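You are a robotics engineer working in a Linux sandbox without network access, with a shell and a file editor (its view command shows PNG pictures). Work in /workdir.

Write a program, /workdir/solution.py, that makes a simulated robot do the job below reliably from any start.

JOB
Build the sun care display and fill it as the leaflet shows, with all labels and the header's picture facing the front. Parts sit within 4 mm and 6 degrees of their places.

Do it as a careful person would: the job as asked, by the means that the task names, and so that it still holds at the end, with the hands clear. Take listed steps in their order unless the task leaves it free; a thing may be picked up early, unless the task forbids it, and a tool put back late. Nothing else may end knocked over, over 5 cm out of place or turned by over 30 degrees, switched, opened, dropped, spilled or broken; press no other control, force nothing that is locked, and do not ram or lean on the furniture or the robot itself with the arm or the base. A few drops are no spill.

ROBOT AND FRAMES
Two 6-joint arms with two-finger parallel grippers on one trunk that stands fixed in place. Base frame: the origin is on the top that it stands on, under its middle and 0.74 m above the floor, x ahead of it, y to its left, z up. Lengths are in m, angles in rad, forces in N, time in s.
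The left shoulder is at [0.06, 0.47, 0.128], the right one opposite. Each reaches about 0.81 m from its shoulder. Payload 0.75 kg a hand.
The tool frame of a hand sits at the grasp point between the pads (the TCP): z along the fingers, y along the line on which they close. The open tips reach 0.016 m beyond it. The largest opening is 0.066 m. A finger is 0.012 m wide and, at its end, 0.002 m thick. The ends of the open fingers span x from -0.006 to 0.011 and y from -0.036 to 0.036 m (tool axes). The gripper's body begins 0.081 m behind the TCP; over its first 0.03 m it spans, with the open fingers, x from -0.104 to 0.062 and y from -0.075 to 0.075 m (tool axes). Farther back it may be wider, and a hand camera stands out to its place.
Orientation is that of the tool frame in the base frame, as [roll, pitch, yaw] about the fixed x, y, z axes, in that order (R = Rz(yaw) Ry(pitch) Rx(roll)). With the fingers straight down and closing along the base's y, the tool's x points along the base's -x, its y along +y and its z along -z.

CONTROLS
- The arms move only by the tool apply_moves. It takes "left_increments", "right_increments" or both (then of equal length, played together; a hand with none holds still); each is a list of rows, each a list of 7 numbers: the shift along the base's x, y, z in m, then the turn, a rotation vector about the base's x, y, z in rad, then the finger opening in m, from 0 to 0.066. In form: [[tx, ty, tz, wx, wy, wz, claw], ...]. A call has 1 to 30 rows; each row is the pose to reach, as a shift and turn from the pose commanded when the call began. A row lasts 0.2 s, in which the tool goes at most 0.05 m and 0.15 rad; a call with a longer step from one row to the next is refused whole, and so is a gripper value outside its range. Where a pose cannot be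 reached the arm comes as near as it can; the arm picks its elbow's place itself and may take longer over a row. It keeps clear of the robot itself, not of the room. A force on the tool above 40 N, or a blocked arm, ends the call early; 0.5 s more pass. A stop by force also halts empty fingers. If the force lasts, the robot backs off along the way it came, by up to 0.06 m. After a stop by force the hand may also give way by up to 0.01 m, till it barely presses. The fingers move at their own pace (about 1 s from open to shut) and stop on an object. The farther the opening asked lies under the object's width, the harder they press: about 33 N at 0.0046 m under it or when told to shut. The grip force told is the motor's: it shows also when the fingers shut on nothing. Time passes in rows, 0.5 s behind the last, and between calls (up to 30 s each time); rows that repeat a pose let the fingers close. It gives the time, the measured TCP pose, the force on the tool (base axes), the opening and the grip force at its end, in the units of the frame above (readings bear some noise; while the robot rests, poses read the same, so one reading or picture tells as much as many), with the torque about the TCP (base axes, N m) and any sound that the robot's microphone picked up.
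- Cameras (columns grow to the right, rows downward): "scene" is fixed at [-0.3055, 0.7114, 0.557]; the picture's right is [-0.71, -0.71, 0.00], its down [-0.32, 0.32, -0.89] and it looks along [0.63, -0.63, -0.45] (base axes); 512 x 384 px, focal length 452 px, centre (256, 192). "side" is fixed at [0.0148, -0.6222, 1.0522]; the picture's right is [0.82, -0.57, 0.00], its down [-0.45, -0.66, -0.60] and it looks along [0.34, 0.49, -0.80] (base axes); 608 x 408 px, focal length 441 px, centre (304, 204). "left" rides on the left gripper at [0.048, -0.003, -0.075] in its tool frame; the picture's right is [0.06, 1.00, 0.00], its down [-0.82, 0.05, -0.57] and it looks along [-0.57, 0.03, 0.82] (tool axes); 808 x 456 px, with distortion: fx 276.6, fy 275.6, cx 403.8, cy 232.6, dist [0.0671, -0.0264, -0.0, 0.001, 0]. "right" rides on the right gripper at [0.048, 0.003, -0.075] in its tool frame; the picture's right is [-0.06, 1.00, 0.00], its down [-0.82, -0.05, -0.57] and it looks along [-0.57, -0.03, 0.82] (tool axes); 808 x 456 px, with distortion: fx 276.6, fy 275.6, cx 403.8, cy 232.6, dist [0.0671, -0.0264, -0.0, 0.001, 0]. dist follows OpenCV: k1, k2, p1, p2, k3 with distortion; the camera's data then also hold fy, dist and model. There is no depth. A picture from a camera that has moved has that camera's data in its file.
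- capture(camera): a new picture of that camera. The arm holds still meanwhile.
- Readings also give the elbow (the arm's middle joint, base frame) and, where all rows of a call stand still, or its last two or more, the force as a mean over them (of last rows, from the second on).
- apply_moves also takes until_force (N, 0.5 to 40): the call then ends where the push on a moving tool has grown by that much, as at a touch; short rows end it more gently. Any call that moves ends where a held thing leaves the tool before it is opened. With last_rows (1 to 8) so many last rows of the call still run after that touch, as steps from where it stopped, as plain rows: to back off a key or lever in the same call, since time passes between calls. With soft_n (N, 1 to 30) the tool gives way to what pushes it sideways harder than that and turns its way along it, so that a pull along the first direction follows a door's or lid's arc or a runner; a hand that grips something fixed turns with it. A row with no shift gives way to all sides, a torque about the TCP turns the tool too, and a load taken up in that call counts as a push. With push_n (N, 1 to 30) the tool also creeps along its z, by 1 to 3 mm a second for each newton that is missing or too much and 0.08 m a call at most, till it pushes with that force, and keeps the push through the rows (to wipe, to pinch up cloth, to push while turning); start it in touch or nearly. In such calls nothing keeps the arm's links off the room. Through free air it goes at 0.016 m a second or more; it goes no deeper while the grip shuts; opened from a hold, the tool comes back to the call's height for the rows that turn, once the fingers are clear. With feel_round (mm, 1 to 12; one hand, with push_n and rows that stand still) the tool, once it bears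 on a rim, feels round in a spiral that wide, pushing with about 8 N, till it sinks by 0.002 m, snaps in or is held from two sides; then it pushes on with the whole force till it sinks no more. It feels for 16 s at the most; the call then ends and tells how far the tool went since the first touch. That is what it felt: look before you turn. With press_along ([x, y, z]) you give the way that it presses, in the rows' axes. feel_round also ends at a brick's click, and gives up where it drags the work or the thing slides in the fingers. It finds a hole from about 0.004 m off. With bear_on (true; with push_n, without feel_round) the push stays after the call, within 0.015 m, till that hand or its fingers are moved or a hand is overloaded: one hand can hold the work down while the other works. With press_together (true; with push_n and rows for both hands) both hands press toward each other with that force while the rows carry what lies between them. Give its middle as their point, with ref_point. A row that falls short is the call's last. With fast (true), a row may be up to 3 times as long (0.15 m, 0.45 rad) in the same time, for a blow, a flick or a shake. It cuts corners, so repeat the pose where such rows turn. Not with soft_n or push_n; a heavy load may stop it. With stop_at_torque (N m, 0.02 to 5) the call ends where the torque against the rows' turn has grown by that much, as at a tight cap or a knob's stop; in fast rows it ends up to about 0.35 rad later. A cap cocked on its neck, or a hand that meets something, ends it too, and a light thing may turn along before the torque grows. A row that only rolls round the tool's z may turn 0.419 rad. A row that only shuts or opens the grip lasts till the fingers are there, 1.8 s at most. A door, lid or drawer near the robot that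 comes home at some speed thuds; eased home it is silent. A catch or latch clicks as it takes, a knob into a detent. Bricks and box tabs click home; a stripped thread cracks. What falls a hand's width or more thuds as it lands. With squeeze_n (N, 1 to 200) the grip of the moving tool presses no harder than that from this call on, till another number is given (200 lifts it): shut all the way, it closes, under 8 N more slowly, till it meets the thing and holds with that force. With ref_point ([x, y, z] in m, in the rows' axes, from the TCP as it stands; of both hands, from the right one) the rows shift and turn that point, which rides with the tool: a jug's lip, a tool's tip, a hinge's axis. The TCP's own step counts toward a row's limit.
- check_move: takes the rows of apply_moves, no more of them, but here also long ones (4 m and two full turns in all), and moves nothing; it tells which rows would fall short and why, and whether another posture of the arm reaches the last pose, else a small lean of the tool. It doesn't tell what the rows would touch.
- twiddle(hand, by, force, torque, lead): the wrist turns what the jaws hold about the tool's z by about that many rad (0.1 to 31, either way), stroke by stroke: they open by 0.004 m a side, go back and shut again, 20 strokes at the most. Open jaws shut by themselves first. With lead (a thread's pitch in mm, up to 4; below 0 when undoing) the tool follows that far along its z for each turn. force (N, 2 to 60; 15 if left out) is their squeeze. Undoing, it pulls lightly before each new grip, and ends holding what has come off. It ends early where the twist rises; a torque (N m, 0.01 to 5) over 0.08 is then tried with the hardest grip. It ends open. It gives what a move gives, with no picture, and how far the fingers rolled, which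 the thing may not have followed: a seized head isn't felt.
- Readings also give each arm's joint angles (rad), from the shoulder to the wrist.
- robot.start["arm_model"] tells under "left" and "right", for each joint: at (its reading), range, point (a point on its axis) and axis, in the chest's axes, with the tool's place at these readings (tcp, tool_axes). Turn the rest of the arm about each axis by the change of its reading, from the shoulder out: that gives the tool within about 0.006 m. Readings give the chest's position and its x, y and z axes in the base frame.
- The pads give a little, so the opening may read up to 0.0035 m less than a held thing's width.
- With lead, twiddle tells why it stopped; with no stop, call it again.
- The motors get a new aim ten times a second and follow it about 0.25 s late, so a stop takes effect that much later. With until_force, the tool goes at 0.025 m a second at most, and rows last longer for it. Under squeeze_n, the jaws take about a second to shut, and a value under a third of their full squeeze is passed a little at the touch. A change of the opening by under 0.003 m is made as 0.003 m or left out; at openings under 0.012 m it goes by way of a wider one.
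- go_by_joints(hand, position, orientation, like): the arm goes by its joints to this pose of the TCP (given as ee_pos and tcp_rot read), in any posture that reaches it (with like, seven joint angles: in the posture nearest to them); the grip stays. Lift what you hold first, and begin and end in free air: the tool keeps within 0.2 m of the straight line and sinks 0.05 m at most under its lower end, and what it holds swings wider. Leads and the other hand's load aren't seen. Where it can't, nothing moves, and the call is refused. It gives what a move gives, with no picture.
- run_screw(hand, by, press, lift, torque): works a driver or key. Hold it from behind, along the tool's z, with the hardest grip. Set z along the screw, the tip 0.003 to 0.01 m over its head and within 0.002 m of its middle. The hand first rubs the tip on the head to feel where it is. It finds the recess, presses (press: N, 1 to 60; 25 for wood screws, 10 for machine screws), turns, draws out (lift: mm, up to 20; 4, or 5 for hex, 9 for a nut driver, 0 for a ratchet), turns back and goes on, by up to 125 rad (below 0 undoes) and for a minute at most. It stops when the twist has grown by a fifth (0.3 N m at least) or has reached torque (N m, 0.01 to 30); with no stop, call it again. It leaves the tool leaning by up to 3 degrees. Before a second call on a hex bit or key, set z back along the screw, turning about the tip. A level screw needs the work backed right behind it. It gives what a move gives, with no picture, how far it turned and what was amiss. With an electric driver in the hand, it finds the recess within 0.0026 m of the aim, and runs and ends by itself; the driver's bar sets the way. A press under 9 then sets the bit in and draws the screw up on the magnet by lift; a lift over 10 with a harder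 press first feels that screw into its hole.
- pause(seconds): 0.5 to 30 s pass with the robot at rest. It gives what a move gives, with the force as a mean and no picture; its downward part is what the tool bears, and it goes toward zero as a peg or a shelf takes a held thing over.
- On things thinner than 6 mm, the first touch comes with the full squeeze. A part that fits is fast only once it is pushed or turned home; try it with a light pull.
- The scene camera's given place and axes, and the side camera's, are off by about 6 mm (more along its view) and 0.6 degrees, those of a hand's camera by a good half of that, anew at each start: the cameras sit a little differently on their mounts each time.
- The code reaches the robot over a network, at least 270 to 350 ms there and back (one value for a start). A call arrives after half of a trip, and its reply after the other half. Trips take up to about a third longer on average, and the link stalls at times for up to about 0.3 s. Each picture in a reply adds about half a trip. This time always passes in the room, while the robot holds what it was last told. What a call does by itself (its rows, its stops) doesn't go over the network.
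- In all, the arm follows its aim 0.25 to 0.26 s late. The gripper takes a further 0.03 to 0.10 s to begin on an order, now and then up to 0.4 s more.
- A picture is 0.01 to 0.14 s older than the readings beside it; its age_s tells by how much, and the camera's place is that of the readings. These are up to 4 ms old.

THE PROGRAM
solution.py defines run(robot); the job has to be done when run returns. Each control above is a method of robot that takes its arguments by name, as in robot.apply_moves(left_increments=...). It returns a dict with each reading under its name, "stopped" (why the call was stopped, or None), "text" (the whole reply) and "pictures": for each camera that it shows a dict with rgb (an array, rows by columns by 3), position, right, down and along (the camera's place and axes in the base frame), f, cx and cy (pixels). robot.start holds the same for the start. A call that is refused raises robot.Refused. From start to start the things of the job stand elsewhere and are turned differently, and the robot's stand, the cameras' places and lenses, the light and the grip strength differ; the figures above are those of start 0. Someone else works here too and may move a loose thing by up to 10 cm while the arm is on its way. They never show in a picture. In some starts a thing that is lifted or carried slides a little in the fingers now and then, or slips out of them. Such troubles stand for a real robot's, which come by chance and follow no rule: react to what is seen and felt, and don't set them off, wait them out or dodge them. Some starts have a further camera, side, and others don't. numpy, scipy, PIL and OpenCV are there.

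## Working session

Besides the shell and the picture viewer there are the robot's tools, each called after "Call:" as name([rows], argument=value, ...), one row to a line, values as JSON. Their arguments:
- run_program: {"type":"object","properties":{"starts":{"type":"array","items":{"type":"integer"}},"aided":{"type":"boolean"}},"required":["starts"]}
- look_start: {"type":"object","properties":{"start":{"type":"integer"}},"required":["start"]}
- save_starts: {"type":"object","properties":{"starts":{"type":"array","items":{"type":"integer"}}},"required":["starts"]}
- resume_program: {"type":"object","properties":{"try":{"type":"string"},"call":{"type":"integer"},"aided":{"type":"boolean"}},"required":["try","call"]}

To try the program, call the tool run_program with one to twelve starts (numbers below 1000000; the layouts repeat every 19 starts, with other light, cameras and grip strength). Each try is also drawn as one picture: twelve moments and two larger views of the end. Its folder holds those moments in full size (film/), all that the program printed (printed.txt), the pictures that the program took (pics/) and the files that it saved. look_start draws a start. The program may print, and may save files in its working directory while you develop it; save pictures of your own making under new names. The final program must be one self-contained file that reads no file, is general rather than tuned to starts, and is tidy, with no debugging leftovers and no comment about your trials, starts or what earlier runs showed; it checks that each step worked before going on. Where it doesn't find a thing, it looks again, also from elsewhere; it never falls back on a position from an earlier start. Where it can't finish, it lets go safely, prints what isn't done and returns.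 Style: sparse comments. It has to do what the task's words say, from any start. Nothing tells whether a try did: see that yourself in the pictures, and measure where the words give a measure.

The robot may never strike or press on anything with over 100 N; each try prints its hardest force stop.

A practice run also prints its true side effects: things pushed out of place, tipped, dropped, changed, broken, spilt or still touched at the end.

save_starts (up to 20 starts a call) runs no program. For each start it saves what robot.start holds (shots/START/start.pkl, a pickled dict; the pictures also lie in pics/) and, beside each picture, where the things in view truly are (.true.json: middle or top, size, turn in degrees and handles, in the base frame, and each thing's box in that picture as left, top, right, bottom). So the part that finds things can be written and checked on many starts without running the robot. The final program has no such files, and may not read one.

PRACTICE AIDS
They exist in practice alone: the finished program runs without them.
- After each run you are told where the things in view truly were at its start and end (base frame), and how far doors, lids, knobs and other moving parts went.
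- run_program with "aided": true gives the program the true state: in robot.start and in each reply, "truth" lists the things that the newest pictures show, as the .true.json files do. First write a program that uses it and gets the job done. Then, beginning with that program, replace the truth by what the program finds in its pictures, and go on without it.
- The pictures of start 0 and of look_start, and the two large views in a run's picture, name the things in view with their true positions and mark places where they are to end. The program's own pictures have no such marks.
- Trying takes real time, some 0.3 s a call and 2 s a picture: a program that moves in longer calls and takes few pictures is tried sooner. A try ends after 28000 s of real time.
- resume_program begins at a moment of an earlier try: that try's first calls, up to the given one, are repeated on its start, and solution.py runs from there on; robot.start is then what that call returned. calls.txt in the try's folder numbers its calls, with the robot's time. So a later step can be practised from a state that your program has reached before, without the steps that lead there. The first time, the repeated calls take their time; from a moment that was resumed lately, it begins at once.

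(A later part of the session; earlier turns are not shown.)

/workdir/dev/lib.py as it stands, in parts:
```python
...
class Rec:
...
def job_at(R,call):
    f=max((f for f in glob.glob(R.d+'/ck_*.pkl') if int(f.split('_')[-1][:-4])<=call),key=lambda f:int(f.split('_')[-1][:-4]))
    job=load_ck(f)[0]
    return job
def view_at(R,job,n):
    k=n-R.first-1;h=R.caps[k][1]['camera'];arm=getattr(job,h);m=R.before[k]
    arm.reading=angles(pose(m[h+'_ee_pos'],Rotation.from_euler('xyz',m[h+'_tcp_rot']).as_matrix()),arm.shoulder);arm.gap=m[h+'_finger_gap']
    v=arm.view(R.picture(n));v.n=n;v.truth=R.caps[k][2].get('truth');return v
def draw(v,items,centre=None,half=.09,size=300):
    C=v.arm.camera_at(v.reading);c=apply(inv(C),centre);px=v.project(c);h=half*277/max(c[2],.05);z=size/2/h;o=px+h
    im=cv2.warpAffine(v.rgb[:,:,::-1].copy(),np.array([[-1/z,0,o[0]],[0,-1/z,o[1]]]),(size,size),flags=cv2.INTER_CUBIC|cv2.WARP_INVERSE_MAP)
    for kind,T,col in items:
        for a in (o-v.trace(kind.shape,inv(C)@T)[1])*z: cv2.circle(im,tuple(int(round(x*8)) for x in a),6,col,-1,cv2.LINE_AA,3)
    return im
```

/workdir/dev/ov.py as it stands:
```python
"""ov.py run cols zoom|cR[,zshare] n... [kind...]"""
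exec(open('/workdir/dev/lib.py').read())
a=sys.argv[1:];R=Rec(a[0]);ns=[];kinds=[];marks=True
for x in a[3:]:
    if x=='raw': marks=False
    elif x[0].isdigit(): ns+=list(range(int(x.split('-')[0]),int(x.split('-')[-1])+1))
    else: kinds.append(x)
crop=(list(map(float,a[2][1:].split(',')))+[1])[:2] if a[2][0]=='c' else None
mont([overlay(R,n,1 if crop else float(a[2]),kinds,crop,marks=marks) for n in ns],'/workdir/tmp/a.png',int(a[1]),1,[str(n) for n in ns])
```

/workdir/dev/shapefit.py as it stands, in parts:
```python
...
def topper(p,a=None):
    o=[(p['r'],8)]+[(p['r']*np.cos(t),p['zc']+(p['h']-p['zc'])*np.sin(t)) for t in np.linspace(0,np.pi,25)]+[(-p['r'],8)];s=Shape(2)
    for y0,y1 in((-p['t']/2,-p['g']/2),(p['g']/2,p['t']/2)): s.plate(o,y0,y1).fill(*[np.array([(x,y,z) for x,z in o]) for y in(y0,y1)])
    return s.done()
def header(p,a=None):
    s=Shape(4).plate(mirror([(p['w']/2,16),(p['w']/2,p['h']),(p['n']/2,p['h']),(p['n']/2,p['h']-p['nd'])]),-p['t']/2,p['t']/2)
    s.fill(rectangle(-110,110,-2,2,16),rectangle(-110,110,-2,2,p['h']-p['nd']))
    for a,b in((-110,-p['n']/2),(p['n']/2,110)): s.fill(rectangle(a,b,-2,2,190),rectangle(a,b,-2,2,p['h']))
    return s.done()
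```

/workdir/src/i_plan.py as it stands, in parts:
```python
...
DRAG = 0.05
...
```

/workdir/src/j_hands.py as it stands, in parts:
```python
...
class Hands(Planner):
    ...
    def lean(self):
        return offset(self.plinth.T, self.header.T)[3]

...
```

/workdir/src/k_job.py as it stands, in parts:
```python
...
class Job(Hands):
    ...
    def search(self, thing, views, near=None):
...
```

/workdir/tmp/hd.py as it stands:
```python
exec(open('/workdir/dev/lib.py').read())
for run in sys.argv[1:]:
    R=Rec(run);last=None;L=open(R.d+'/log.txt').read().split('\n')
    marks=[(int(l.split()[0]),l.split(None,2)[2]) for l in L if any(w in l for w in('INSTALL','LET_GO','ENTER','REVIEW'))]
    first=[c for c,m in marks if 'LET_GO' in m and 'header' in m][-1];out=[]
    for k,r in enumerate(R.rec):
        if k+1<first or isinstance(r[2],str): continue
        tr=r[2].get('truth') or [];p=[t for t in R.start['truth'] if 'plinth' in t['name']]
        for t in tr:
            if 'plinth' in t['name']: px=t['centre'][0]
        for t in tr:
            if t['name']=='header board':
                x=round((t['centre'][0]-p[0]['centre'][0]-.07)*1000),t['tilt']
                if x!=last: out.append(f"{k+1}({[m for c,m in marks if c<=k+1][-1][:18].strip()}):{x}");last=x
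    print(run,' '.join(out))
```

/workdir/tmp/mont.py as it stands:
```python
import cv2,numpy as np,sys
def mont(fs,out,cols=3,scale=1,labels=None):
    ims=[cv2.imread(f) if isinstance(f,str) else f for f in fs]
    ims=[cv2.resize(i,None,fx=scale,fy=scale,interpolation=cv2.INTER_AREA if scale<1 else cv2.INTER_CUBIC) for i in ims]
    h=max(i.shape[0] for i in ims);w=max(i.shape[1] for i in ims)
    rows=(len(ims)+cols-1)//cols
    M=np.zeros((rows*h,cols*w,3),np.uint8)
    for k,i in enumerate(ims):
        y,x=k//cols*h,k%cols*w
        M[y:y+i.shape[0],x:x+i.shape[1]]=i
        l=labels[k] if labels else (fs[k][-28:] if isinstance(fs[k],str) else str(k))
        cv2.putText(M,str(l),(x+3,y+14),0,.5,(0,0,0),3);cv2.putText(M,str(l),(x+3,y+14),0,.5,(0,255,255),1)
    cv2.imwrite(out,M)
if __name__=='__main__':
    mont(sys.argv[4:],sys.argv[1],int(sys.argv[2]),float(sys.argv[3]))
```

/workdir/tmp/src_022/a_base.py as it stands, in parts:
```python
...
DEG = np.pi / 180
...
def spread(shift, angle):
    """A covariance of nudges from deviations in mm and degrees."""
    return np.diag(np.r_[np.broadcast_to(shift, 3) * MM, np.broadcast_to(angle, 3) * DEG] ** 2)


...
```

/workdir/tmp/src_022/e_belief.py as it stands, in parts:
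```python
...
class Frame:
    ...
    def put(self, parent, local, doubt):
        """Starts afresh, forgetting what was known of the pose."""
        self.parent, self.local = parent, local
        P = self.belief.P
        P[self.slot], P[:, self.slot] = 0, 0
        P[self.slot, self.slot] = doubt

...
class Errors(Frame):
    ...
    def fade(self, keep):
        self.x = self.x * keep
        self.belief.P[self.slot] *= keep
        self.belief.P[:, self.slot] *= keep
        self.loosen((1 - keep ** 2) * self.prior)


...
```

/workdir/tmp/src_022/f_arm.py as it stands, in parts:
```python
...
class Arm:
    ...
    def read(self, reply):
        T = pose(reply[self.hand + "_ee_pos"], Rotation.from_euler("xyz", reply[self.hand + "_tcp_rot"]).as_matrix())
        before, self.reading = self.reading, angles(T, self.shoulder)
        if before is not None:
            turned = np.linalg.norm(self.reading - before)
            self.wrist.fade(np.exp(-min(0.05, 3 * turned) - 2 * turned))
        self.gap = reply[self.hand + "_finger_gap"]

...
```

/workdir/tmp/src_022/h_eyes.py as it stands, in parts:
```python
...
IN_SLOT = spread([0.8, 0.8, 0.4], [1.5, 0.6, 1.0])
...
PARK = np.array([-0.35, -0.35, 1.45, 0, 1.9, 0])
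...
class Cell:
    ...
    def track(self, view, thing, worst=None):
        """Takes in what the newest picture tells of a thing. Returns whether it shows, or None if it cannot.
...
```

```bash
cd /workdir; cat > dev/tr.sh <<'E'
#!/bin/sh
# tr.sh RUN from to [regex]
grep -v "stops so far" runs/$1/log.txt | awk -v a=$2 -v b=$3 '$1>=a && $1<=b' | grep -E "INSTALL|plan |ENTER|seated|TROUBLE|TEXT|RELOC|REFUSED|PUT_DOWN|INDUCED|DRAG|search|jaw . 0.0${4:+|$4}" | cut -c1-${W:-150}
E
chmod +x dev/tr.sh; dev/tr.sh 023_start33 80 210 "support (True|False|None)" | head -50
```

```text
  80  225.1   jaw L 0.0 -> 5.0 24.4N 
  82  228.3   #36L support True n53 s0.91 u1.0 d[0.4 1.6 0.5 1.6 -0.1 -0.9] err[-3.2 -1.0 1.1] -1.6d lean 0.7/1 z 42.1
  82  228.3   INDUCED DROP [274 88 133]
  85  239.1   TROUBLE the arm stopped: the held thing left the tool _go/go
  86  240.1  jaw L 0.0 -> 0.0 19.5N 
  89  247.2   RELOCATE support
  96  268.6    search support False [288 110 4] 
  99  298.9    search support False [291 111 6] 
 101  330.6    search support True [206 -258 27] err[-107.1 -69.6 -20.5] 50.6d lean 124.3/0
 104  366.1   #42R support False n34 s0.20 u8.4 d[13.5 0.8 -0.5 -5.6 -7.2 3.7] err[-107.1 -69.6 -20.5] 50.6d lean 124.3/0 
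 104  366.1   RELOCATE support
 111  389.4    search support True [-0 -297 1] err[-313.0 -109.1 -47.4] -16.1d lean 115.9/0
 113  413.8   #46R support True n42 s0.79 u6.8 d[0.6 1.6 2.4 17.7 3.1 -0.1] err[-311.1 -106.3 -54.2] -14.0d lean 132.2/0 
 115  418.2   #47R support True n41 s0.53 u3.1 d[3.4 0.1 2.0 -2.1 1.2 0.7] err[-309.0 -107.6 -53.8] -11.3d lean 130.8/0 
 115  418.2  TROUBLE there is no grip for the support plan
 115  418.2  DRAG support
 115  418.2   TROUBLE the support is out of reach drag/plan_drag
 117  424.5   #48R support True n25 s0.51 u2.1 d[-2.1 -5.1 0.1 -0.5 0.1 3.2] err[-311.6 -106.0 -58.2] -8.1d lean 129.8/0 
 117  424.5  TROUBLE there is no grip for the support plan
 117  424.5  DRAG support
 117  424.5   TROUBLE the support is out of reach drag/plan_drag
 119  429.9   #49R support True n52 s0.85 u3.5 d[-1.4 -0.5 0.5 -2.5 -0.0 1.8] err[-313.5 -107.0 -57.7] -6.2d lean 127.4/0 
 119  429.9  TROUBLE there is no grip for the support plan
 119  429.9  DRAG support
 119  429.9   TROUBLE the support is out of reach drag/plan_drag
 121  437.0   #50R support False n20 s0.33 u1.7 d[0.5 -2.8 -1.6 0.3 0.2 -1.3] err[-313.8 -107.3 -57.4] -6.2d lean 127.4/0 
 121  437.0   RELOCATE support
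 127  452.9    search support False [-96 -304 23] 
 129  479.9    search support False [-90 -232 28] 
 131  504.8    search support False [-93 -220 28] 
 133  532.0    search support False [-96 -156 24] 
 137  568.3    search support False [-94 -184 24] 
 139  588.5    search support False [-89 -266 24] 
 141  608.3    search support False [-94 -129 24] 
 143  628.1    search support False [-92 -308 22] 
 147  658.9    search support False [-88 -294 23] 
 149  678.5    search support False [-95 -173 24] 
 151  698.4    search support False [-93 -181 25] 
 153  718.1    search support False [-96 -152 24] 
 153  718.1    TROUBLE the support is nowhere to be seen relocate
 153  718.1   RELOCATE support
 159  745.7    search support False [-92 -94 23] 
 161  768.0    search support False [-91 -178 24] 
 163  787.5    search support False [-91 -121 23] 
 165  808.9    search support False [-95 -112 23] 
 169  841.1    search support False [-92 -103 22] 
 171  863.2    search support False [-90 -148 23] 
 173  881.5    search support False [-92 -100 22] 
 175  900.1    search support False [-89 -151 22] 
 180  935.2    search support False [-91 -205 20] 
```

```bash
cd /workdir && dev/tr.sh 023_start37 80 160 "support (True|False|None)" | head -36; echo; dev/tr.sh 023_start42 80 140 "support (True|False|None)" | head -30
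```

```text
  81  235.3   #36L support True n53 s0.93 u1.2 d[1.2 0.3 1.5 0.5 -0.4 -0.1] err[-3.4 -2.0 0.7] 0.8d lean 0.9/0 z 43.7
  81  235.3   INDUCED DROP [379 210 126]
  84  244.8   TROUBLE the arm stopped: the held thing left the tool _go/go
  85  245.8  jaw L 0.0 -> 0.0 25.5N 
  88  252.2   RELOCATE support
  96  278.8    search support False [359 230 18] 
  99  310.5    search support True [348 305 40] err[-27.2 74.3 3.8] 51.6d lean 128.3/0
 101  343.2   #41L support True n44 s0.56 u10.0 d[-0.9 11.9 5.6 8.5 -3.3 -9.9] err[-33.0 79.3 6.8] 23.3d lean 128.0/0 
 103  348.0   #42L support False n29 s0.25 u4.1 d[1.2 3.6 0.3 -0.0 0.5 -4.5] err[-34.1 80.1 6.2] 23.9d lean 127.9/0 
 103  348.0   RELOCATE support
 110  372.8    search support False [420 555 24] 
 112  398.0    search support False [410 558 20] 
 115  432.9    search support False [357 244 15] 
 117  467.1    search support False [436 266 28] 
 120  506.2    search support False [443 234 28] 
 122  531.8    search support False [470 554 13] 
 124  557.8    search support True [420 548 16] err[44.9 317.5 -20.3] 45.9d lean 86.9/0
 127  587.4   #52L support False n34 s0.17 u2.0 d[-4.2 -0.1 1.5 -4.8 -5.7 2.2] err[44.9 317.5 -20.3] 45.9d lean 86.9/0 
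 127  587.4   RELOCATE support
 133  607.5    search support False [529 560 3] 
 136  629.7    search support False [530 559 6] 
 138  651.8    search support False [533 560 3] 
 140  674.8    search support True [587 560 5] err[211.7 328.6 -31.1] -1.8d lean 87.2/0
 142  697.6   #59L support False n62 s0.30 u3.1 d[2.2 -0.8 3.4 1.7 2.2 -11.3] err[211.7 328.6 -31.1] -1.8d lean 87.2/0 
 142  697.6   RELOCATE support
 149  720.3    search support True [671 577 28] err[296.0 345.8 -7.7] 89.4d lean 92.6/0
 152  742.7   #63L support False n74 s0.38 u14.4 d[-12.3 -6.4 8.5 10.1 -8.6 7.6] err[296.0 345.8 -7.7] 89.4d lean 92.6/0 
 152  742.7   RELOCATE support
 158  756.0    search support False [759 532 30] 
 160  775.8    search support True [765 483 28] err[390.0 251.6 -8.1] 63.6d lean 111.0/0

  80  232.4   #35L support True n49 s0.91 u0.2 d[-0.0 -0.6 0.3 -0.4 0.1 -0.5] err[-0.2 0.1 -0.7] -0.5d lean 0.6/0 z 40.3
  80  232.4   INDUCED DROP [378 209 122]
  83  240.8   TROUBLE the arm stopped: the held thing left the tool _go/go
  84  241.8  jaw L 0.0 -> 0.0 18.6N 
  87  248.7   RELOCATE support
  93  268.7    search support False [556 172 25] 
  96  292.9    search support False [368 259 3] 
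  98  323.5    search support False [559 159 28] 
 100  356.5    search support True [532 215 33] err[160.1 -3.0 -28.5] -62.6d lean 44.6/0
 102  384.3   #42L support True n56 s0.79 u8.2 d[-2.3 8.3 -4.5 -12.5 -7.6 -6.1] err[168.9 8.0 -18.1] -67.8d lean 30.5/0 
 104  388.9   #43L support False n40 s0.27 u2.1 d[-0.4 -2.6 -1.4 0.2 0.7 2.9] err[169.0 8.2 -18.1] -67.8d lean 30.4/0 
 104  388.9   RELOCATE support
 111  413.1    search support False [572 249 25] 
 113  442.8    search support True [628 90 20] err[255.6 -127.9 -42.1] 33.0d lean 95.4/0
 115  471.4   #48L support False n32 s0.25 u5.6 d[-8.3 -2.6 -0.9 -9.1 0.9 8.3] err[255.6 -127.9 -42.1] 33.0d lean 95.4/0 
 115  471.4   RELOCATE support
 121  483.0    search support True [693 -99 275] err[330.2 -60.6 227.3] -32.7d lean 85.7/0
 124  508.5   #52R support False n29 s0.24 u6.4 d[8.9 -2.8 -0.4 1.4 13.8 0.9] err[330.2 -60.6 227.3] -32.7d lean 85.7/0 
 124  508.5   RELOCATE support
 130  521.6    search support True [660 -157 267] err[296.7 -118.8 219.2] 43.9d lean 95.0/0
 133  546.0   #56L support True n54 s0.76 u0.8 d[-0.6 -3.0 -1.0 -2.4 3.4 1.9] err[296.8 -117.1 218.2] 49.3d lean 92.8/0 
 133  546.0  TROUBLE there is no grip for the support plan
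 133  546.0  DRAG support
 133  546.0   TROUBLE the support is out of reach drag/plan_drag
 136  557.6   #57R support False n61 s0.29 u5.2 d[0.5 7.4 1.5 -0.3 -0.6 4.0] err[296.8 -117.1 218.2] 49.3d lean 92.8/0 
 136  557.6   RELOCATE support
```

```bash
cd /workdir && cat > tmp/fall3.py <<'E'
exec(open('/workdir/dev/lib.py').read())
ims=[];lab=[]
for run,call,ns,c in (('023_start33',89,(37,38,39,40),(0.213, 0.151, 0.028)),('023_start37',88,(37,38,39,40),(0.375, 0.231, 0.036)),('023_start42',87,(36,37,38,39),(0.372, 0.218, 0.062))):
    R=Rec(run);job=job_at(R,call)
    for n in ns:
        v=view_at(R,job,n);ims.append(draw(v,[],np.array(c),.1,280));lab.append(f'{run[4:]} {n}')
    print([(t['centre'],t['yaw'],t['tilt']) for t in v.truth if 'support' in t['name']])
mont(ims,'/workdir/tmp/a.png',4,1,lab)
E
python3 tmp/fall3.py
```

```text
[([0.313, -0.188, 0.048], -90.0, 0), ([0.213, 0.151, 0.028], 50.0, 90)]
[([0.363, -0.138, 0.048], -90.0, 0), ([0.375, 0.231, 0.036], -14.0, 0)]
[([0.363, -0.038, 0.048], 90.0, 0), ([0.372, 0.218, 0.062], -89.0, 0)]
```

View /workdir/tmp/a.png

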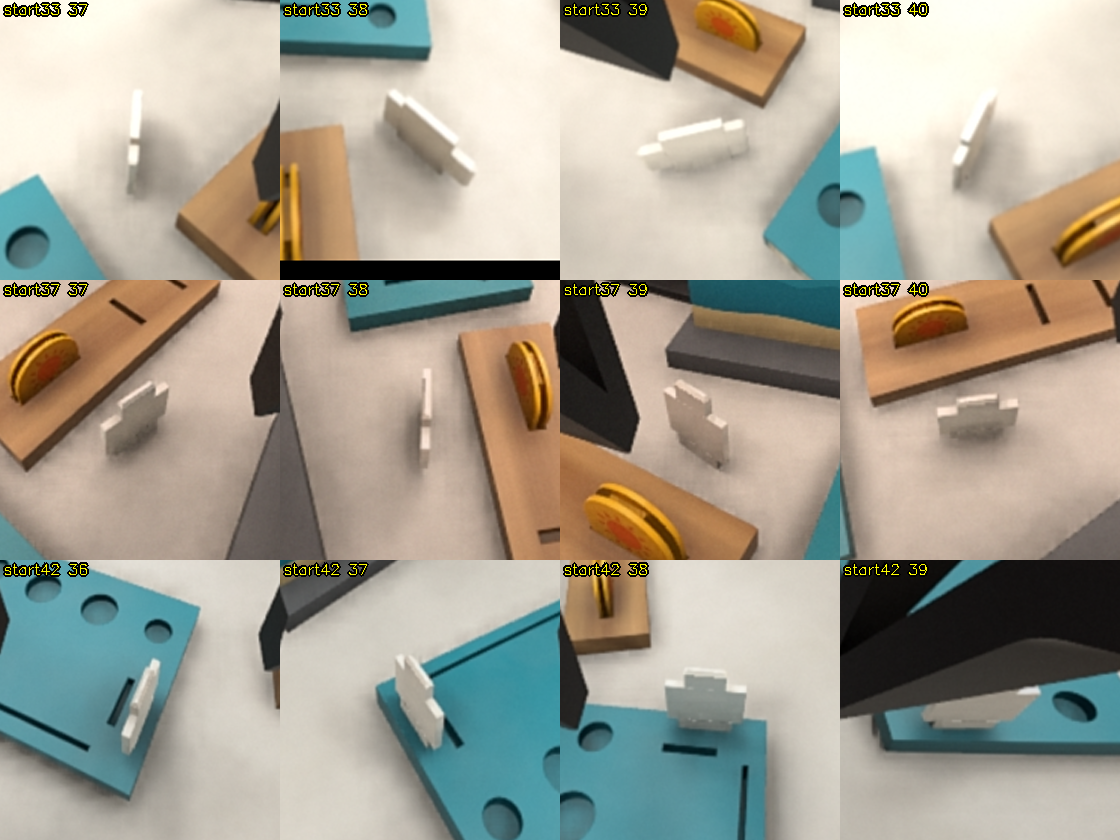

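```bash
cd /workdir && grep -n "INDUCED" runs/023_start36/log.txt | cut -c1-80; a=$(grep "INDUCED" runs/023_start36/log.txt | tail -1 | awk '{print $1}'); dev/tr.sh 023_start36 $a $((a+110)) "orange tube (True|False)" | head -60
```

```text
197: 121  337.2   INDUCED DROP [275 -157 208]
691: 313  907.9   INDUCED DROP [311 -163 145]
1155: 554 1522.8   INDUCED DROP [395 27 381]
 554 1522.8   #234L orange tube True n97 s0.75 u0.4 d[0.7 -0.5 0.8 -0.2 -0.1 0.4] err[-0.5 3.2 0.6] 0.9d lean 0.1/0 z 19.5
 554 1522.8   INDUCED DROP [395 27 381]
 556 1530.8   TEXT apply_moves heard: thud
 557 1532.6   TROUBLE the arm stopped: the held thing left the tool _go/go
 558 1533.6  jaw L 0.0 -> 0.0 15.6N 
 561 1540.2   RELOCATE orange tube
 567 1557.2    search orange tube False [536 -34 13] 
 569 1563.1    search orange tube False [531 21 56] 
 571 1571.1    search orange tube False [524 -39 27] 
 573 1579.4    search orange tube False [523 -27 38] 
 576 1592.7    search orange tube False [523 -27 38] 
 578 1597.7    search orange tube False [523 -27 38] 
 580 1603.2    search orange tube False [523 -27 38] 
 582 1609.6    search orange tube False [540 -111 58] 
 585 1623.5    search orange tube False [541 -113 58] 
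 587 1632.8    search orange tube False [540 -107 58] 
 589 1641.1    search orange tube False [504 -76 58] 
 591 1646.1    search orange tube False [504 -76 58] 
 591 1646.1    TROUBLE the orange tube is nowhere to be seen relocate
 591 1646.1   RELOCATE orange tube
 598 1669.7    search orange tube False [504 -76 58] 
 600 1676.7    search orange tube False [543 -99 56] 
 602 1682.0    search orange tube False [543 -99 56] 
 604 1687.8    search orange tube False [543 -99 56] 
 607 1699.1    search orange tube False [543 -99 56] 
 609 1704.2    search orange tube False [543 -99 56] 
 611 1710.0    search orange tube False [519 -38 58] 
 613 1715.5    search orange tube False [511 -33 56] 
 616 1727.7    search orange tube True [509 -39 53] err[-23.8 22.9 35.8] -57.2d lean 11.4/90
 618 1737.2   #260R orange tube False n48 s0.36 u6.8 d[-8.2 0.2 1.7 1.5 -0.2 -15.9] err[-23.8 22.9 35.8] -57.2d lean 11.4/90 unfaced 
 618 1737.2   RELOCATE orange tube
 624 1753.1    search orange tube False [509 -39 53] 
 626 1760.6    search orange tube False [509 -39 53] 
 628 1767.1    search orange tube False [539 -102 58] 
 630 1773.2    search orange tube False [542 -100 56] 
 633 1790.3    search orange tube False [547 -100 56] 
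 635 1795.5    search orange tube False [546 -98 58] 
 637 1801.4    search orange tube False [526 -34 58] 
 639 1810.1    search orange tube False [530 -37 58] 
 642 1823.2    search orange tube False [525 -30 58] 
 644 1829.7    search orange tube False [528 -35 57] 
 646 1835.0    search orange tube False [528 -35 57] 
 648 1840.7    search orange tube False [547 -121 56] 
 648 1840.7    TROUBLE the orange tube is nowhere to be seen relocate
 648 1840.7   RELOCATE orange tube
 654 1857.9    search orange tube False [547 -121 56] 
 656 1865.4    search orange tube False [535 -87 58] 
 658 1874.1    search orange tube False [531 -87 58] 
 660 1884.9    search orange tube False [536 -88 58] 
 663 1903.8    search orange tube False [533 -89 58] 
```

```bash
cd /workdir && grep -E "INDUCED|TROUBLE|TEXT|DRAG|STRAIGHTEN| lean -?[0-9.]+$|PLUMB" runs/023_start38/log.txt | grep -v "stops so far" | cut -c1-190; python3 tmp/hd.py 023_start38 | tr ' ' '\n' | tail -30 | tr '\n' ' '
```

```text
 179  485.2   INDUCED DROP [284 274 142]
 182  492.7   TROUBLE the arm stopped: the held thing left the tool _go/go
 222  594.3   PLUMB L
 224  599.1    lean 0.86
 224  599.1    lean 0.86
 226  602.7    lean -0.26
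 226  602.7    lean -0.26
 228  605.9    lean -0.36
 228  605.9    lean -0.36
 230  609.2    lean -0.51
 230  609.2    lean -0.51
 286  746.8   INDUCED DROP [203 -55 155]
 289  756.4   TROUBLE the arm stopped: the held thing left the tool _go/go
 335  884.5  TROUBLE there is no grip for the carton plan
 335  884.5  DRAG carton
 341  907.4   TROUBLE the arm stopped: stopped in row 8 (left hand): the force on the tool passed its limit at 40 N (the readings are from after the stop); the commanded pose is now the meas
 346  918.2  TROUBLE there is no grip for the carton plan
 346  918.2  DRAG carton
 352  939.9   TROUBLE the arm stopped: stopped in row 8 (left hand): the force on the tool passed its limit at 45 N (the readings are from after the stop); the commanded pose is now the meas
 465 1200.7   INDUCED DROP [275 -66 188]
 468 1210.8   TROUBLE the arm stopped: the held thing left the tool _go/go
 511 1335.0   TROUBLE the yellow tube is not between the fingers pick/grasp
 727 1871.6 STRAIGHTEN 
 729 1876.1  lean -1.78
 732 1887.3  lean -1.73
 741 1911.8  PLUMB L
 743 1916.9   lean -1.77
 743 1916.9   lean -1.77
 745 1921.0   lean -0.61
 745 1921.0   lean -0.61
 747 1924.4   lean -0.33
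 747 1924.4   lean -0.33
 749 1927.6   lean -0.21
 755 1944.1  lean 0.58
 758 1957.7  lean 0.10
  [):(-2, 1) 225(ENTER L topper   [):(0, 0) 227(ENTER L topper   [):(1, 0) 232(LET_GO L topper):(0, 0) 741(REVIEW):(1, 1) 744(REVIEW):(-1, 1) 749(LET_GO L topper):(-2, 1) 
```

```bash
cd /workdir && dev/tr.sh 023_start38 722 760 "#|line|STRAIGHT|LET_GO" | cut -c1-160; dev/tr.sh 023_start38 305 362 "carton (True|False)|press|line" | cut -c1-150
```

```text
 723 1863.2   #286L plinth True n222 s0.92 u0.4 d[0.6 0.3 -0.2 -0.1 -0.0 0.1] err[2.2 -1.5 1.1] -0.2d lean 0.0/0 
 723 1863.2   #286L orange tube True n103 s0.99 u0.6 d[0.3 -0.1 -0.2 0.0 -0.1 0.0] err[1.9 -0.8 0.5] -0.4d lean 0.4/0 
 723 1863.2  #286L topper True n32 s0.89 u13.9 d[-0.1 0.4 -4.3 1.5 0.8 -0.0] err[2.7 -2.3 -3.6] -0.1d lean 2.3/0 
 723 1863.2  #286L green bottle True n67 s0.99 u2.5 d[0.3 -0.1 0.8 0.3 -0.4 0.0] err[2.7 -2.2 0.2] -0.1d lean 0.4/0 
 723 1863.2  #286L carton True n81 s0.92 u0.3 d[0.0 0.0 0.2 0.2 0.0 0.0] err[2.9 -2.2 -0.0] 0.2d lean 0.5/0 unfaced 
 723 1863.2  #286L yellow tube True n56 s0.88 u7.7 d[1.1 0.7 -1.0 0.2 -1.1 -0.2] err[3.1 -1.5 0.8] 0.2d lean 0.4/0 unfaced 
 725 1867.5   #287L plinth True n261 s0.96 u0.4 d[-0.2 -0.1 0.0 -0.1 -0.0 -0.1] err[2.2 -1.2 1.1] -0.3d lean 0.0/0 
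 725 1867.5   #287L yellow tube True n107 s0.96 u0.5 d[0.2 -0.1 -0.1 0.1 -0.1 -0.1] err[3.2 -1.3 0.7] -0.0d lean 0.4/0 
 725 1867.5  #287L green bottle True n82 s0.91 u0.5 d[0.4 -0.1 0.1 -0.0 -0.1 -0.0] err[2.5 -2.1 0.2] -0.8d lean 0.4/0 
 725 1867.5  #287L carton True n110 s0.99 u0.3 d[0.1 0.1 0.0 0.0 -0.0 0.1] err[2.7 -2.0 0.0] 0.2d lean 0.6/0 unfaced 
 727 1871.6   #288L shelf True n153 s0.99 u0.3 d[0.1 0.2 0.2 -0.0 -0.1 0.1] err[1.7 -1.3 0.0] -0.1d lean 0.3/0 
 727 1871.6   #288L carton True n127 s0.99 u1.0 d[0.2 -0.1 -0.3 0.0 -0.0 0.1] err[2.6 -2.0 -0.0] 0.3d lean 0.6/0 
 727 1871.6   #288L plinth True n39 s0.80 u0.2 d[0.1 0.1 0.1 -0.0 -0.1 -0.1] err[2.3 -1.4 1.1] -0.4d lean 0.0/0 
 727 1871.6 STRAIGHTEN 
 729 1876.1  #289L plinth True n96 s0.92 u0.4 d[-0.3 -0.5 -0.0 -0.1 0.1 0.1] err[2.1 -1.4 1.1] -0.3d lean 0.0/0 
 729 1876.1  #289L header True n101 s0.86 u3.2 d[2.0 0.1 0.9 -0.6 -0.8 0.1] err[1.7 -1.4 -2.1] -0.3d lean 1.8/0 
 729 1876.1  #289L topper True n188 s0.96 u5.6 d[2.5 0.7 2.4 -0.9 -1.6 -1.0] err[5.3 -3.7 -2.1] -1.0d lean 1.0/0 
 732 1887.3  #290R plinth True n118 s0.93 u0.3 d[0.6 -0.1 0.1 -0.0 -0.1 -0.1] err[1.9 -1.5 1.1] -0.3d lean 0.0/0 
 732 1887.3  #290R header True n89 s0.88 u2.4 d[0.1 0.2 1.1 0.2 -0.1 0.1] err[1.5 -1.6 -1.8] -0.2d lean 1.8/0 
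 732 1887.3  #290R topper True n188 s0.93 u8.7 d[-2.6 -1.6 1.3 1.1 0.1 0.7] err[3.4 -1.6 -0.7] -0.4d lean 2.0/0 
 735 1899.5  #291L header True n41 s0.98 u2.3 d[0.4 1.9 0.8 1.1 -0.1 0.1] err[0.3 -1.5 -1.7] -0.2d lean 0.9/0 
 735 1899.5  #291L topper True n97 s0.78 u10.5 d[-0.9 1.2 -0.5 -1.3 0.3 0.6] err[2.9 -1.2 -0.9] 0.0d lean 1.6/0 
 736 1902.8  line L miss[0.5 -0.8 -2.5]  F[1 -1 1]
 737 1902.8  #292L header True n31 s0.89 u0.3 d[0.4 0.4 0.5 0.2 -0.1 0.0] err[0.7 -1.3 -1.3] -0.2d lean 1.0/0 
 737 1902.8  #292L topper True n123 s0.95 u13.2 d[0.2 -0.7 -0.2 -1.6 -0.2 -0.3] err[3.9 -1.3 -1.0] -0.2d lean 0.7/0 
 738 1907.0  line L miss[-0.1 1.6 0.8]  F[-4 3 -3]
 739 1907.0  #293L topper True n110 s0.99 u1.8 d[-0.3 -0.2 0.2 -0.3 -0.1 0.1] err[4.0 -1.2 -1.0] -0.2d lean 0.6/0 
 740 1910.5  line L miss[0.7 0.1 0.6]  F[1 -2 2]
 741 1911.8  jaw L 0.0 -> 10.9 25.8N 
 743 1916.9   #294R plinth True n92 s0.91 u0.4 d[0.1 0.8 0.1 0.1 0.0 -0.1] err[1.8 -1.3 1.1] -0.2d lean 0.0/0 
 743 1916.9   #294R header True n143 s0.79 u0.5 d[-0.2 0.1 0.1 -0.3 -0.1 -0.0] err[1.1 -1.2 -1.3] -0.2d lean 1.8/1 
 743 1916.9   #294R topper True n140 s0.93 u0.5 d[-1.3 0.6 -0.1 1.2 1.3 0.4] err[3.7 -0.5 -1.4] 0.3d lean 2.1/1 at[-1.3 2.1 -25.7 3.7 0.6 0.4]
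 744 1921.0   line L miss[1.7 0.8 -1.0] at[-2.1 -1.8 -26.7 5.6 0.5 0.4] F[2 0 2]
 745 1921.0   #295R plinth True n89 s0.88 u1.8 d[0.7 0.2 -0.5 0.0 -0.1 -0.1] err[1.8 -1.3 1.1] -0.2d lean 0.0/0 
 745 1921.0   #295R header True n139 s0.79 u1.9 d[-0.0 0.0 -0.1 1.2 -0.0 -0.0] err[1.0 -1.2 -1.2] -0.2d lean 0.6/1 
 745 1921.0   #295R topper True n137 s0.93 u0.1 d[0.1 0.0 -0.1 -0.1 0.2 0.2] err[2.9 -0.7 -1.3] 0.3d lean 3.9/3 at[-2.0 1.8 -26.7 4.4 0.7 0.5]
 746 1924.4   line L miss[1.1 -0.2 0.3] at[-1.8 1.0 -26.4 5.3 0.5 0.6] F[4 -3 3]
 747 1924.4   #296R plinth True n97 s0.94 u0.4 d[-0.3 -0.1 0.2 0.0 0.1 -0.0] err[1.8 -1.3 1.1] -0.2d lean 0.0/0 
 747 1924.4   #296R header True n131 s0.75 u0.8 d[0.3 0.1 0.1 0.3 0.0 0.1] err[0.6 -2.3 -1.2] -0.2d lean 0.3/1 
 747 1924.4   #296R topper True n132 s0.88 u0.1 d[-0.4 -0.1 0.1 -0.1 0.2 -0.0] err[3.6 -0.6 -0.9] 0.4d lean 4.7/4 at[-2.2 1.7 -26.4 5.0 0.7 0.6]
 748 1927.6   line L miss[1.0 -0.0 -0.0] at[-2.2 1.7 -26.4 5.3 0.8 0.6] F[0 1 1]
 749 1927.6   #297R plinth True n96 s0.91 u0.2 d[-0.1 -0.2 -0.0 0.0 0.0 0.0] err[1.8 -1.3 1.1] -0.2d lean 0.0/0 
 749 1927.6   #297R header True n137 s0.78 u0.7 d[0.3 0.1 0.0 0.2 0.0 0.1] err[1.4 -1.3 -1.2] -0.1d lean 0.2/1 
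 749 1927.6   #297R topper True n138 s0.93 u0.1 d[-0.1 -0.1 -0.4 -0.2 0.0 -0.0] err[3.4 -0.5 -1.3] 0.4d lean 4.9/4 at[-2.4 1.9 -26.7 5.1 0.8 0.6]
 749 1927.6  LET_GO L topper
 751 1933.5   line L miss[1.1 0.7 -0.5]  F[4 -3 3]
 755 1944.1  #298L plinth False n120 s0.56 u0.8 d[-0.3 0.2 -0.8 0.0 -0.0 -0.0] err[1.8 -1.3 1.1] -0.2d lean 0.0/0 
 755 1944.1  #298L header True n173 s0.99 u5.3 d[0.0 3.5 1.2 1.2 -0.2 0.1] err[0.4 -1.2 -1.2] -0.2d lean 0.6/1 
 755 1944.1  #298L topper True n185 s0.96 u2.5 d[2.1 -1.9 -0.1 -4.9 -0.6 -0.7] err[1.3 -2.1 -1.1] -0.4d lean 1.0/1 
 758 1957.7  #299R plinth True n81 s0.96 u0.4 d[-0.1 -0.9 0.1 -0.1 -0.0 0.1] err[1.9 -1.3 1.1] -0.2d lean 0.0/0 
 758 1957.7  #299R header True n101 s0.93 u1.6 d[0.1 0.2 0.7 -0.5 -0.1 0.0] err[1.4 -1.3 -1.1] -0.2d lean 0.1/1 
 758 1957.7  #299R topper True n148 s0.74 u2.2 d[0.3 -0.6 0.1 0.4 -1.5 0.1] err[2.9 -1.7 -1.0] -0.3d lean 0.9/1 
 305  801.0   #129R carton True n103 s1.00 u0.1 d[0.2 -0.2 -0.1 0.0 -0.0 0.2] err[2.0 -0.4 -0.5] -0.2d lean 90.2/90 unfaced 
 307  804.7   #130R carton True n101 s1.00 u0.2 d[-0.4 -0.1 0.2 -0.0 -0.1 -0.3] err[1.7 -0.6 -0.0] -0.5d lean 90.1/90 unfaced 
 309  808.3   #131R carton True n102 s1.00 u0.0 d[0.2 -0.0 -0.0 -0.0 -0.0 0.1] err[1.7 -0.6 -0.2] -0.4d lean 90.1/90 unfaced 
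 311  812.2   #132R carton True n101 s1.00 u0.1 d[-0.0 0.1 -0.2 -0.0 0.0 0.0] err[1.8 -0.6 -0.3] -0.4d lean 90.1/90 unfaced 
 311  812.2  plan 7.3 R w24 spot[0 0 68] z[0.87 0.00 -0.50] STAGE [160 120]
 314  825.5   #133R carton True n56 s1.00 u1.4 d[1.8 -0.0 -0.9 -0.1 0.1 0.2] err[1.8 -0.5 -2.6] -0.2d lean 90.1/90 unfaced 
 315  829.1   line R miss[-0.5 -2.1 -1.2]  F[0 -2 -1]
 316  829.1   #134R carton True n47 s1.00 u5.0 d[-1.2 -0.1 -1.6 0.0 0.3 0.1] err[1.4 -0.2 -3.0] -0.2d lean 90.1/90 unfaced 
 317  832.4   line R miss[0.1 0.8 -0.0]  F[1 3 0]
 318  835.5   line R miss[-1.1 0.3 0.1]  F[-2 -4 -1]
 319  835.5   #135R carton True n40 s1.00 u4.6 d[-1.5 0.4 0.3 0.0 -0.0 0.4] err[1.7 -0.3 -2.1] 0.2d lean 90.2/90 unfaced 
 320  838.8   line R miss[0.1 0.2 -0.7]  F[1 1 -2]
 321  840.7   jaw R 0.0 -> 23.1 12.3N 
 322  843.5   line R miss[-1.0 0.5 -1.9] z 46.1 F[3 6 0]
 323  843.5  PUT_DOWN R 
 327  861.7   line R miss[1.8 -1.6 -2.0] z 3.0 F[-5 -10 -1]
 328  863.6   press R miss[0.4 -0.2 0.7] z -0.3 F[-5 -11 2]
 330  868.3    line R miss[0.4 0.6 -1.7]  F[1 3 -1]
 335  884.5   #138L carton True n130 s1.00 u0.2 d[-0.8 -1.1 -0.0 0.1 -0.0 -0.6] err[2.8 0.4 0.1] -30.2d lean 180.0/180 
 335  884.5  TROUBLE there is no grip for the carton plan
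 335  884.5  DRAG carton
 337  896.9   jaw L 0.0 -> 0.0 2.4N 
 339  902.8   #139L carton True n74 s0.93 u1.5 d[0.8 -1.4 0.0 0.1 0.0 0.3] err[1.9 0.0 0.1] -46.3d lean 180.0/180 
 341  907.4   TROUBLE the arm stopped: stopped in row 8 (left hand): the force on the tool passed its limit at 40 N (the readings are from after the s
 343  912.2  line L miss[0.9 -1.6 -0.1]  F[2 -7 2]
 346  918.2   #140L carton True n126 s0.95 u0.2 d[-0.6 0.1 0.2 -0.1 -0.0 0.3] err[2.3 -0.3 0.1] -36.7d lean 180.0/180 
 346  918.2  TROUBLE there is no grip for the carton plan
 346  918.2  DRAG carton
 348  929.6   jaw L 0.0 -> 0.0 12.2N 
 350  935.5   #141L carton True n82 s0.94 u0.7 d[0.4 -0.4 0.0 -0.1 -0.0 0.1] err[2.1 -0.2 0.1] -38.1d lean 180.0/180 
 352  939.9   TROUBLE the arm stopped: stopped in row 8 (left hand): the force on the tool passed its limit at 45 N (the readings are from after the s
 354  944.8  line L miss[-0.1 -1.4 0.1]  F[2 -6 2]
 357  951.0   #142L carton True n130 s1.00 u0.3 d[0.7 -0.6 0.2 -0.1 0.1 0.3] err[2.3 -0.5 0.1] -4.4d lean 180.0/180 
 357  951.0  plan 22.5 L w60 spot[0 0 46] z[0.00 -0.93 0.37] STAGE [334 309]
 359  958.8   #143L carton True n72 s1.00 u2.0 d[0.1 0.5 1.4 -0.2 0.1 -0.6] err[2.5 -0.4 0.0] 21.6d lean 180.0/180 
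 360  962.1   line L miss[1.0 1.4 -3.1]  F[2 0 -2]
 361  962.1   #144L carton True n92 s0.98 u1.2 d[-0.1 0.5 -0.7 0.1 0.0 0.5] err[2.8 0.1 0.1] 39.8d lean 180.0/180 
 362  965.3   line L miss[-0.2 0.3 -0.4]  F[-0 -1 -1]
```

```bash
cd /workdir && cat > tmp/crop.py <<'E'
"""crop.py half size cols run:call:n1,n2:x,y,z ..."""
exec(open('/workdir/dev/lib.py').read())
ims=[];lab=[]
for a in sys.argv[4:]:
    run,call,ns,c=a.split(':');R=Rec(run);job=job_at(R,int(call))
    for n in map(int,ns.split(',')):
        v=view_at(R,job,n);ims.append(draw(v,[],np.array(eval(c)),float(sys.argv[1]),int(sys.argv[2])));lab.append(f'{run[4:]} {n}')
mont(ims,'/workdir/tmp/a.png',int(sys.argv[3]),1,lab)
E
python3 tmp/crop.py .12 280 4 023_start36:561:235,236,237,238,239,240,241,242:.533,-.062,.017; dev/tr.sh 023_start36 505 556 "go " | cut -c1-120
```

```text
 513 1425.5 seated white bottle True [-0.4 0.2 0.8 -0.3 0.3 0.0] err[-0.1 2.6 0.0] 1.1d lean 0.3/0
 513 1425.5 INSTALL yellow tube
 514 1432.1    go L [294 556 369] q[0.35 -0.35 1.45 0.00 1.90 0.00] miss[0.5 0.2 -0.0]
 515 1437.1   go R [383 -350 201] q[0.36 -0.05 1.72 -0.01 1.46 1.05] miss[-0.1 0.6 0.9]
 516 1437.1  plan 0.9 R w8 spot[0 0 106] z[-0.64 0.00 -0.77] 
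 517 1441.7   go R [416 -373 163] q[0.05 0.39 1.41 0.42 1.90 0.68] miss[1.1 -0.2 -0.0]
 523 1451.2   jaw R 0.0 -> 8.8 17.4N 
 526 1463.9   go R [290 135 145] q[1.12 0.66 1.01 0.37 0.86 2.54] miss[-0.7 -0.2 -2.6]
 528 1469.8   go L [251 196 164] q[-0.98 -0.31 2.17 0.05 0.86 -0.12] miss[0.1 0.6 0.5]
 529 1469.8   ENTER R yellow tube   [0 0]
 542 1491.2 seated yellow tube True [-0.1 -0.2 0.3 -0.3 0.2 0.2] err[-1.6 3.0 0.5] 0.3d lean 0.4/0
 542 1491.2 INSTALL orange tube
 543 1498.6    go R [295 -555 370] q[-0.35 -0.35 1.45 0.00 1.90 0.00] miss[0.9 -0.1 1.0]
 544 1504.4   go L [532 99 121] q[-0.43 0.84 0.81 -0.81 1.41 1.53] miss[0.3 0.2 -2.1]
 545 1504.4  plan 1.0 L w8 spot[0 0 106] z[0.34 0.00 -0.94] 
 546 1510.4   go L [505 55 172] q[-0.76 0.73 0.68 0.01 1.38 -0.01] miss[1.2 1.1 -0.1]
 552 1520.0   jaw L 0.0 -> 7.3 25.4N 
 554 1522.8   INDUCED DROP [395 27 381]
 556 1530.8   TEXT apply_moves heard: thud
```

View /workdir/tmp/a.png

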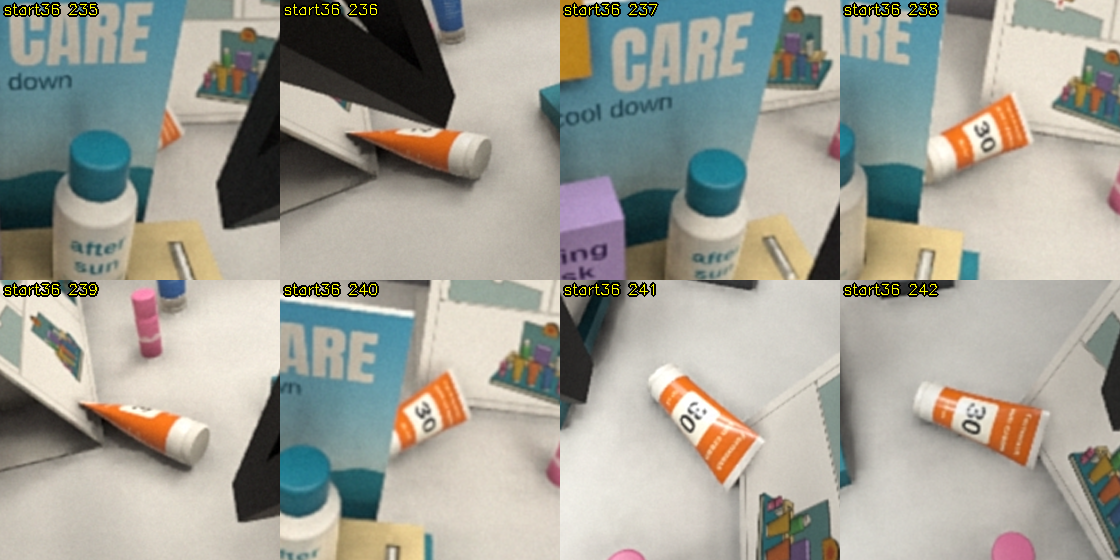

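```bash
cd /workdir && cat > tmp/lean.py <<'E'
exec(open('/workdir/dev/lib.py').read())
import re
E=[]
for d in sorted(glob.glob('/workdir/runs/023_*')):
    L=open(d+'/log.txt').read()
    if 'STRAIGHTEN' not in L: continue
    R=Rec(d);L=L.split('STRAIGHTEN')[1].split('\n');out=[]
    for i,l in enumerate(L):
        m=re.match(r' *(\d+) +[\d.]+  #(\d+)([LR]) plinth',l)
        if not m: continue
        call,n=int(m.group(1)),int(m.group(2));job=job_at(R,call)
        for s in job.seats:
            if s.thing.parent is not s.parent: s.thing.put(s.parent,s.local,IN_SLOT);s.thing.depth=s.depth
        v=view_at(R,job,n);v.arm.other.reading=PARK*[-v.arm.other.side,1,1,1,1,1];v.arm.wrist.fade(0)
        job.header.put(job.plinth,job.seats[3].local,spread([.6,.3,.2],[1.3,.05,.15]))
        job.topper.put(job.header,job.seats[4].local,spread([.7,.4,.3],[1,.5,.5]))
        r=[job.track(v,job.plinth),job.track(v,job.header)];a=job.lean()/DEG;r.append(job.track(v,job.topper));b=job.lean()/DEG
        tp=[t for t in v.truth if 'topper' in t['name']];pl=[t for t in R.start['truth'] if 'plinth' in t['name']][0]
        true=-(tp[0]['centre'][0]-pl['centre'][0]-.07)/.205/DEG if tp else np.nan
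        old=[x for x in L[i:i+5] if re.search(r' lean -?[\d.]+$',x)][0].split()[-1]
        out.append(f"{n}{m.group(3)} {''.join(str(x)[0] for x in r)} true {true:.2f} old {old} new {a:.2f} {b:.2f}")
    print(d[-7:],' | '.join(out))
E
python3 tmp/lean.py; python3 dev/ov.py 023_start38 4 c70 129 130 131 132 carton raw
```

```text
start32 324L TTT true -1.96 old -1.90 new -2.02 -2.05 | 325R TTT true -1.96 old -1.94 new -1.97 -2.03 | 331L TTT true -0.00 old -0.08 new -0.08 -0.13
start34 286L TTT true -0.00 old -0.26 new -0.08 -0.10
start35 298L TTT true 1.96 old 1.62 new 1.94 1.93 | 299R TTT true 1.96 old 1.65 new 1.90 1.86 | 305L TTT true -0.00 old -0.28 new 0.13 0.13
start38 289L TTT true -0.00 old -1.78 new -0.09 -0.12 | 290R TTT true -0.00 old -1.73 new -0.08 -0.09 | 298L TTT true 1.12 old 0.58 new 0.94 0.95 | 299R TTT true 1.12 old 0.10 new 1.01 1.02
start39 267L TTT true -1.96 old -1.83 new -1.96 -1.97 | 268R TTT true -1.96 old -1.91 new -1.90 -1.98 | 275L TTT true -0.00 old -0.13 new -0.24 -0.27
start40 324L TTT true -1.96 old -1.91 new -1.96 -1.99 | 325R TTT true -1.96 old -1.95 new -1.99 -2.01 | 333L TTT true -0.00 old -0.04 new -0.05 -0.06
start41 268L TTT true -0.00 old -0.07 new -0.06 -0.11
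start43 361L TTT true 1.96 old 1.92 new 1.96 1.95 | 362R TTT true 1.96 old 1.74 new 1.86 1.86 | 368L TTT true -0.00 old -0.13 new 0.04 0.00
```

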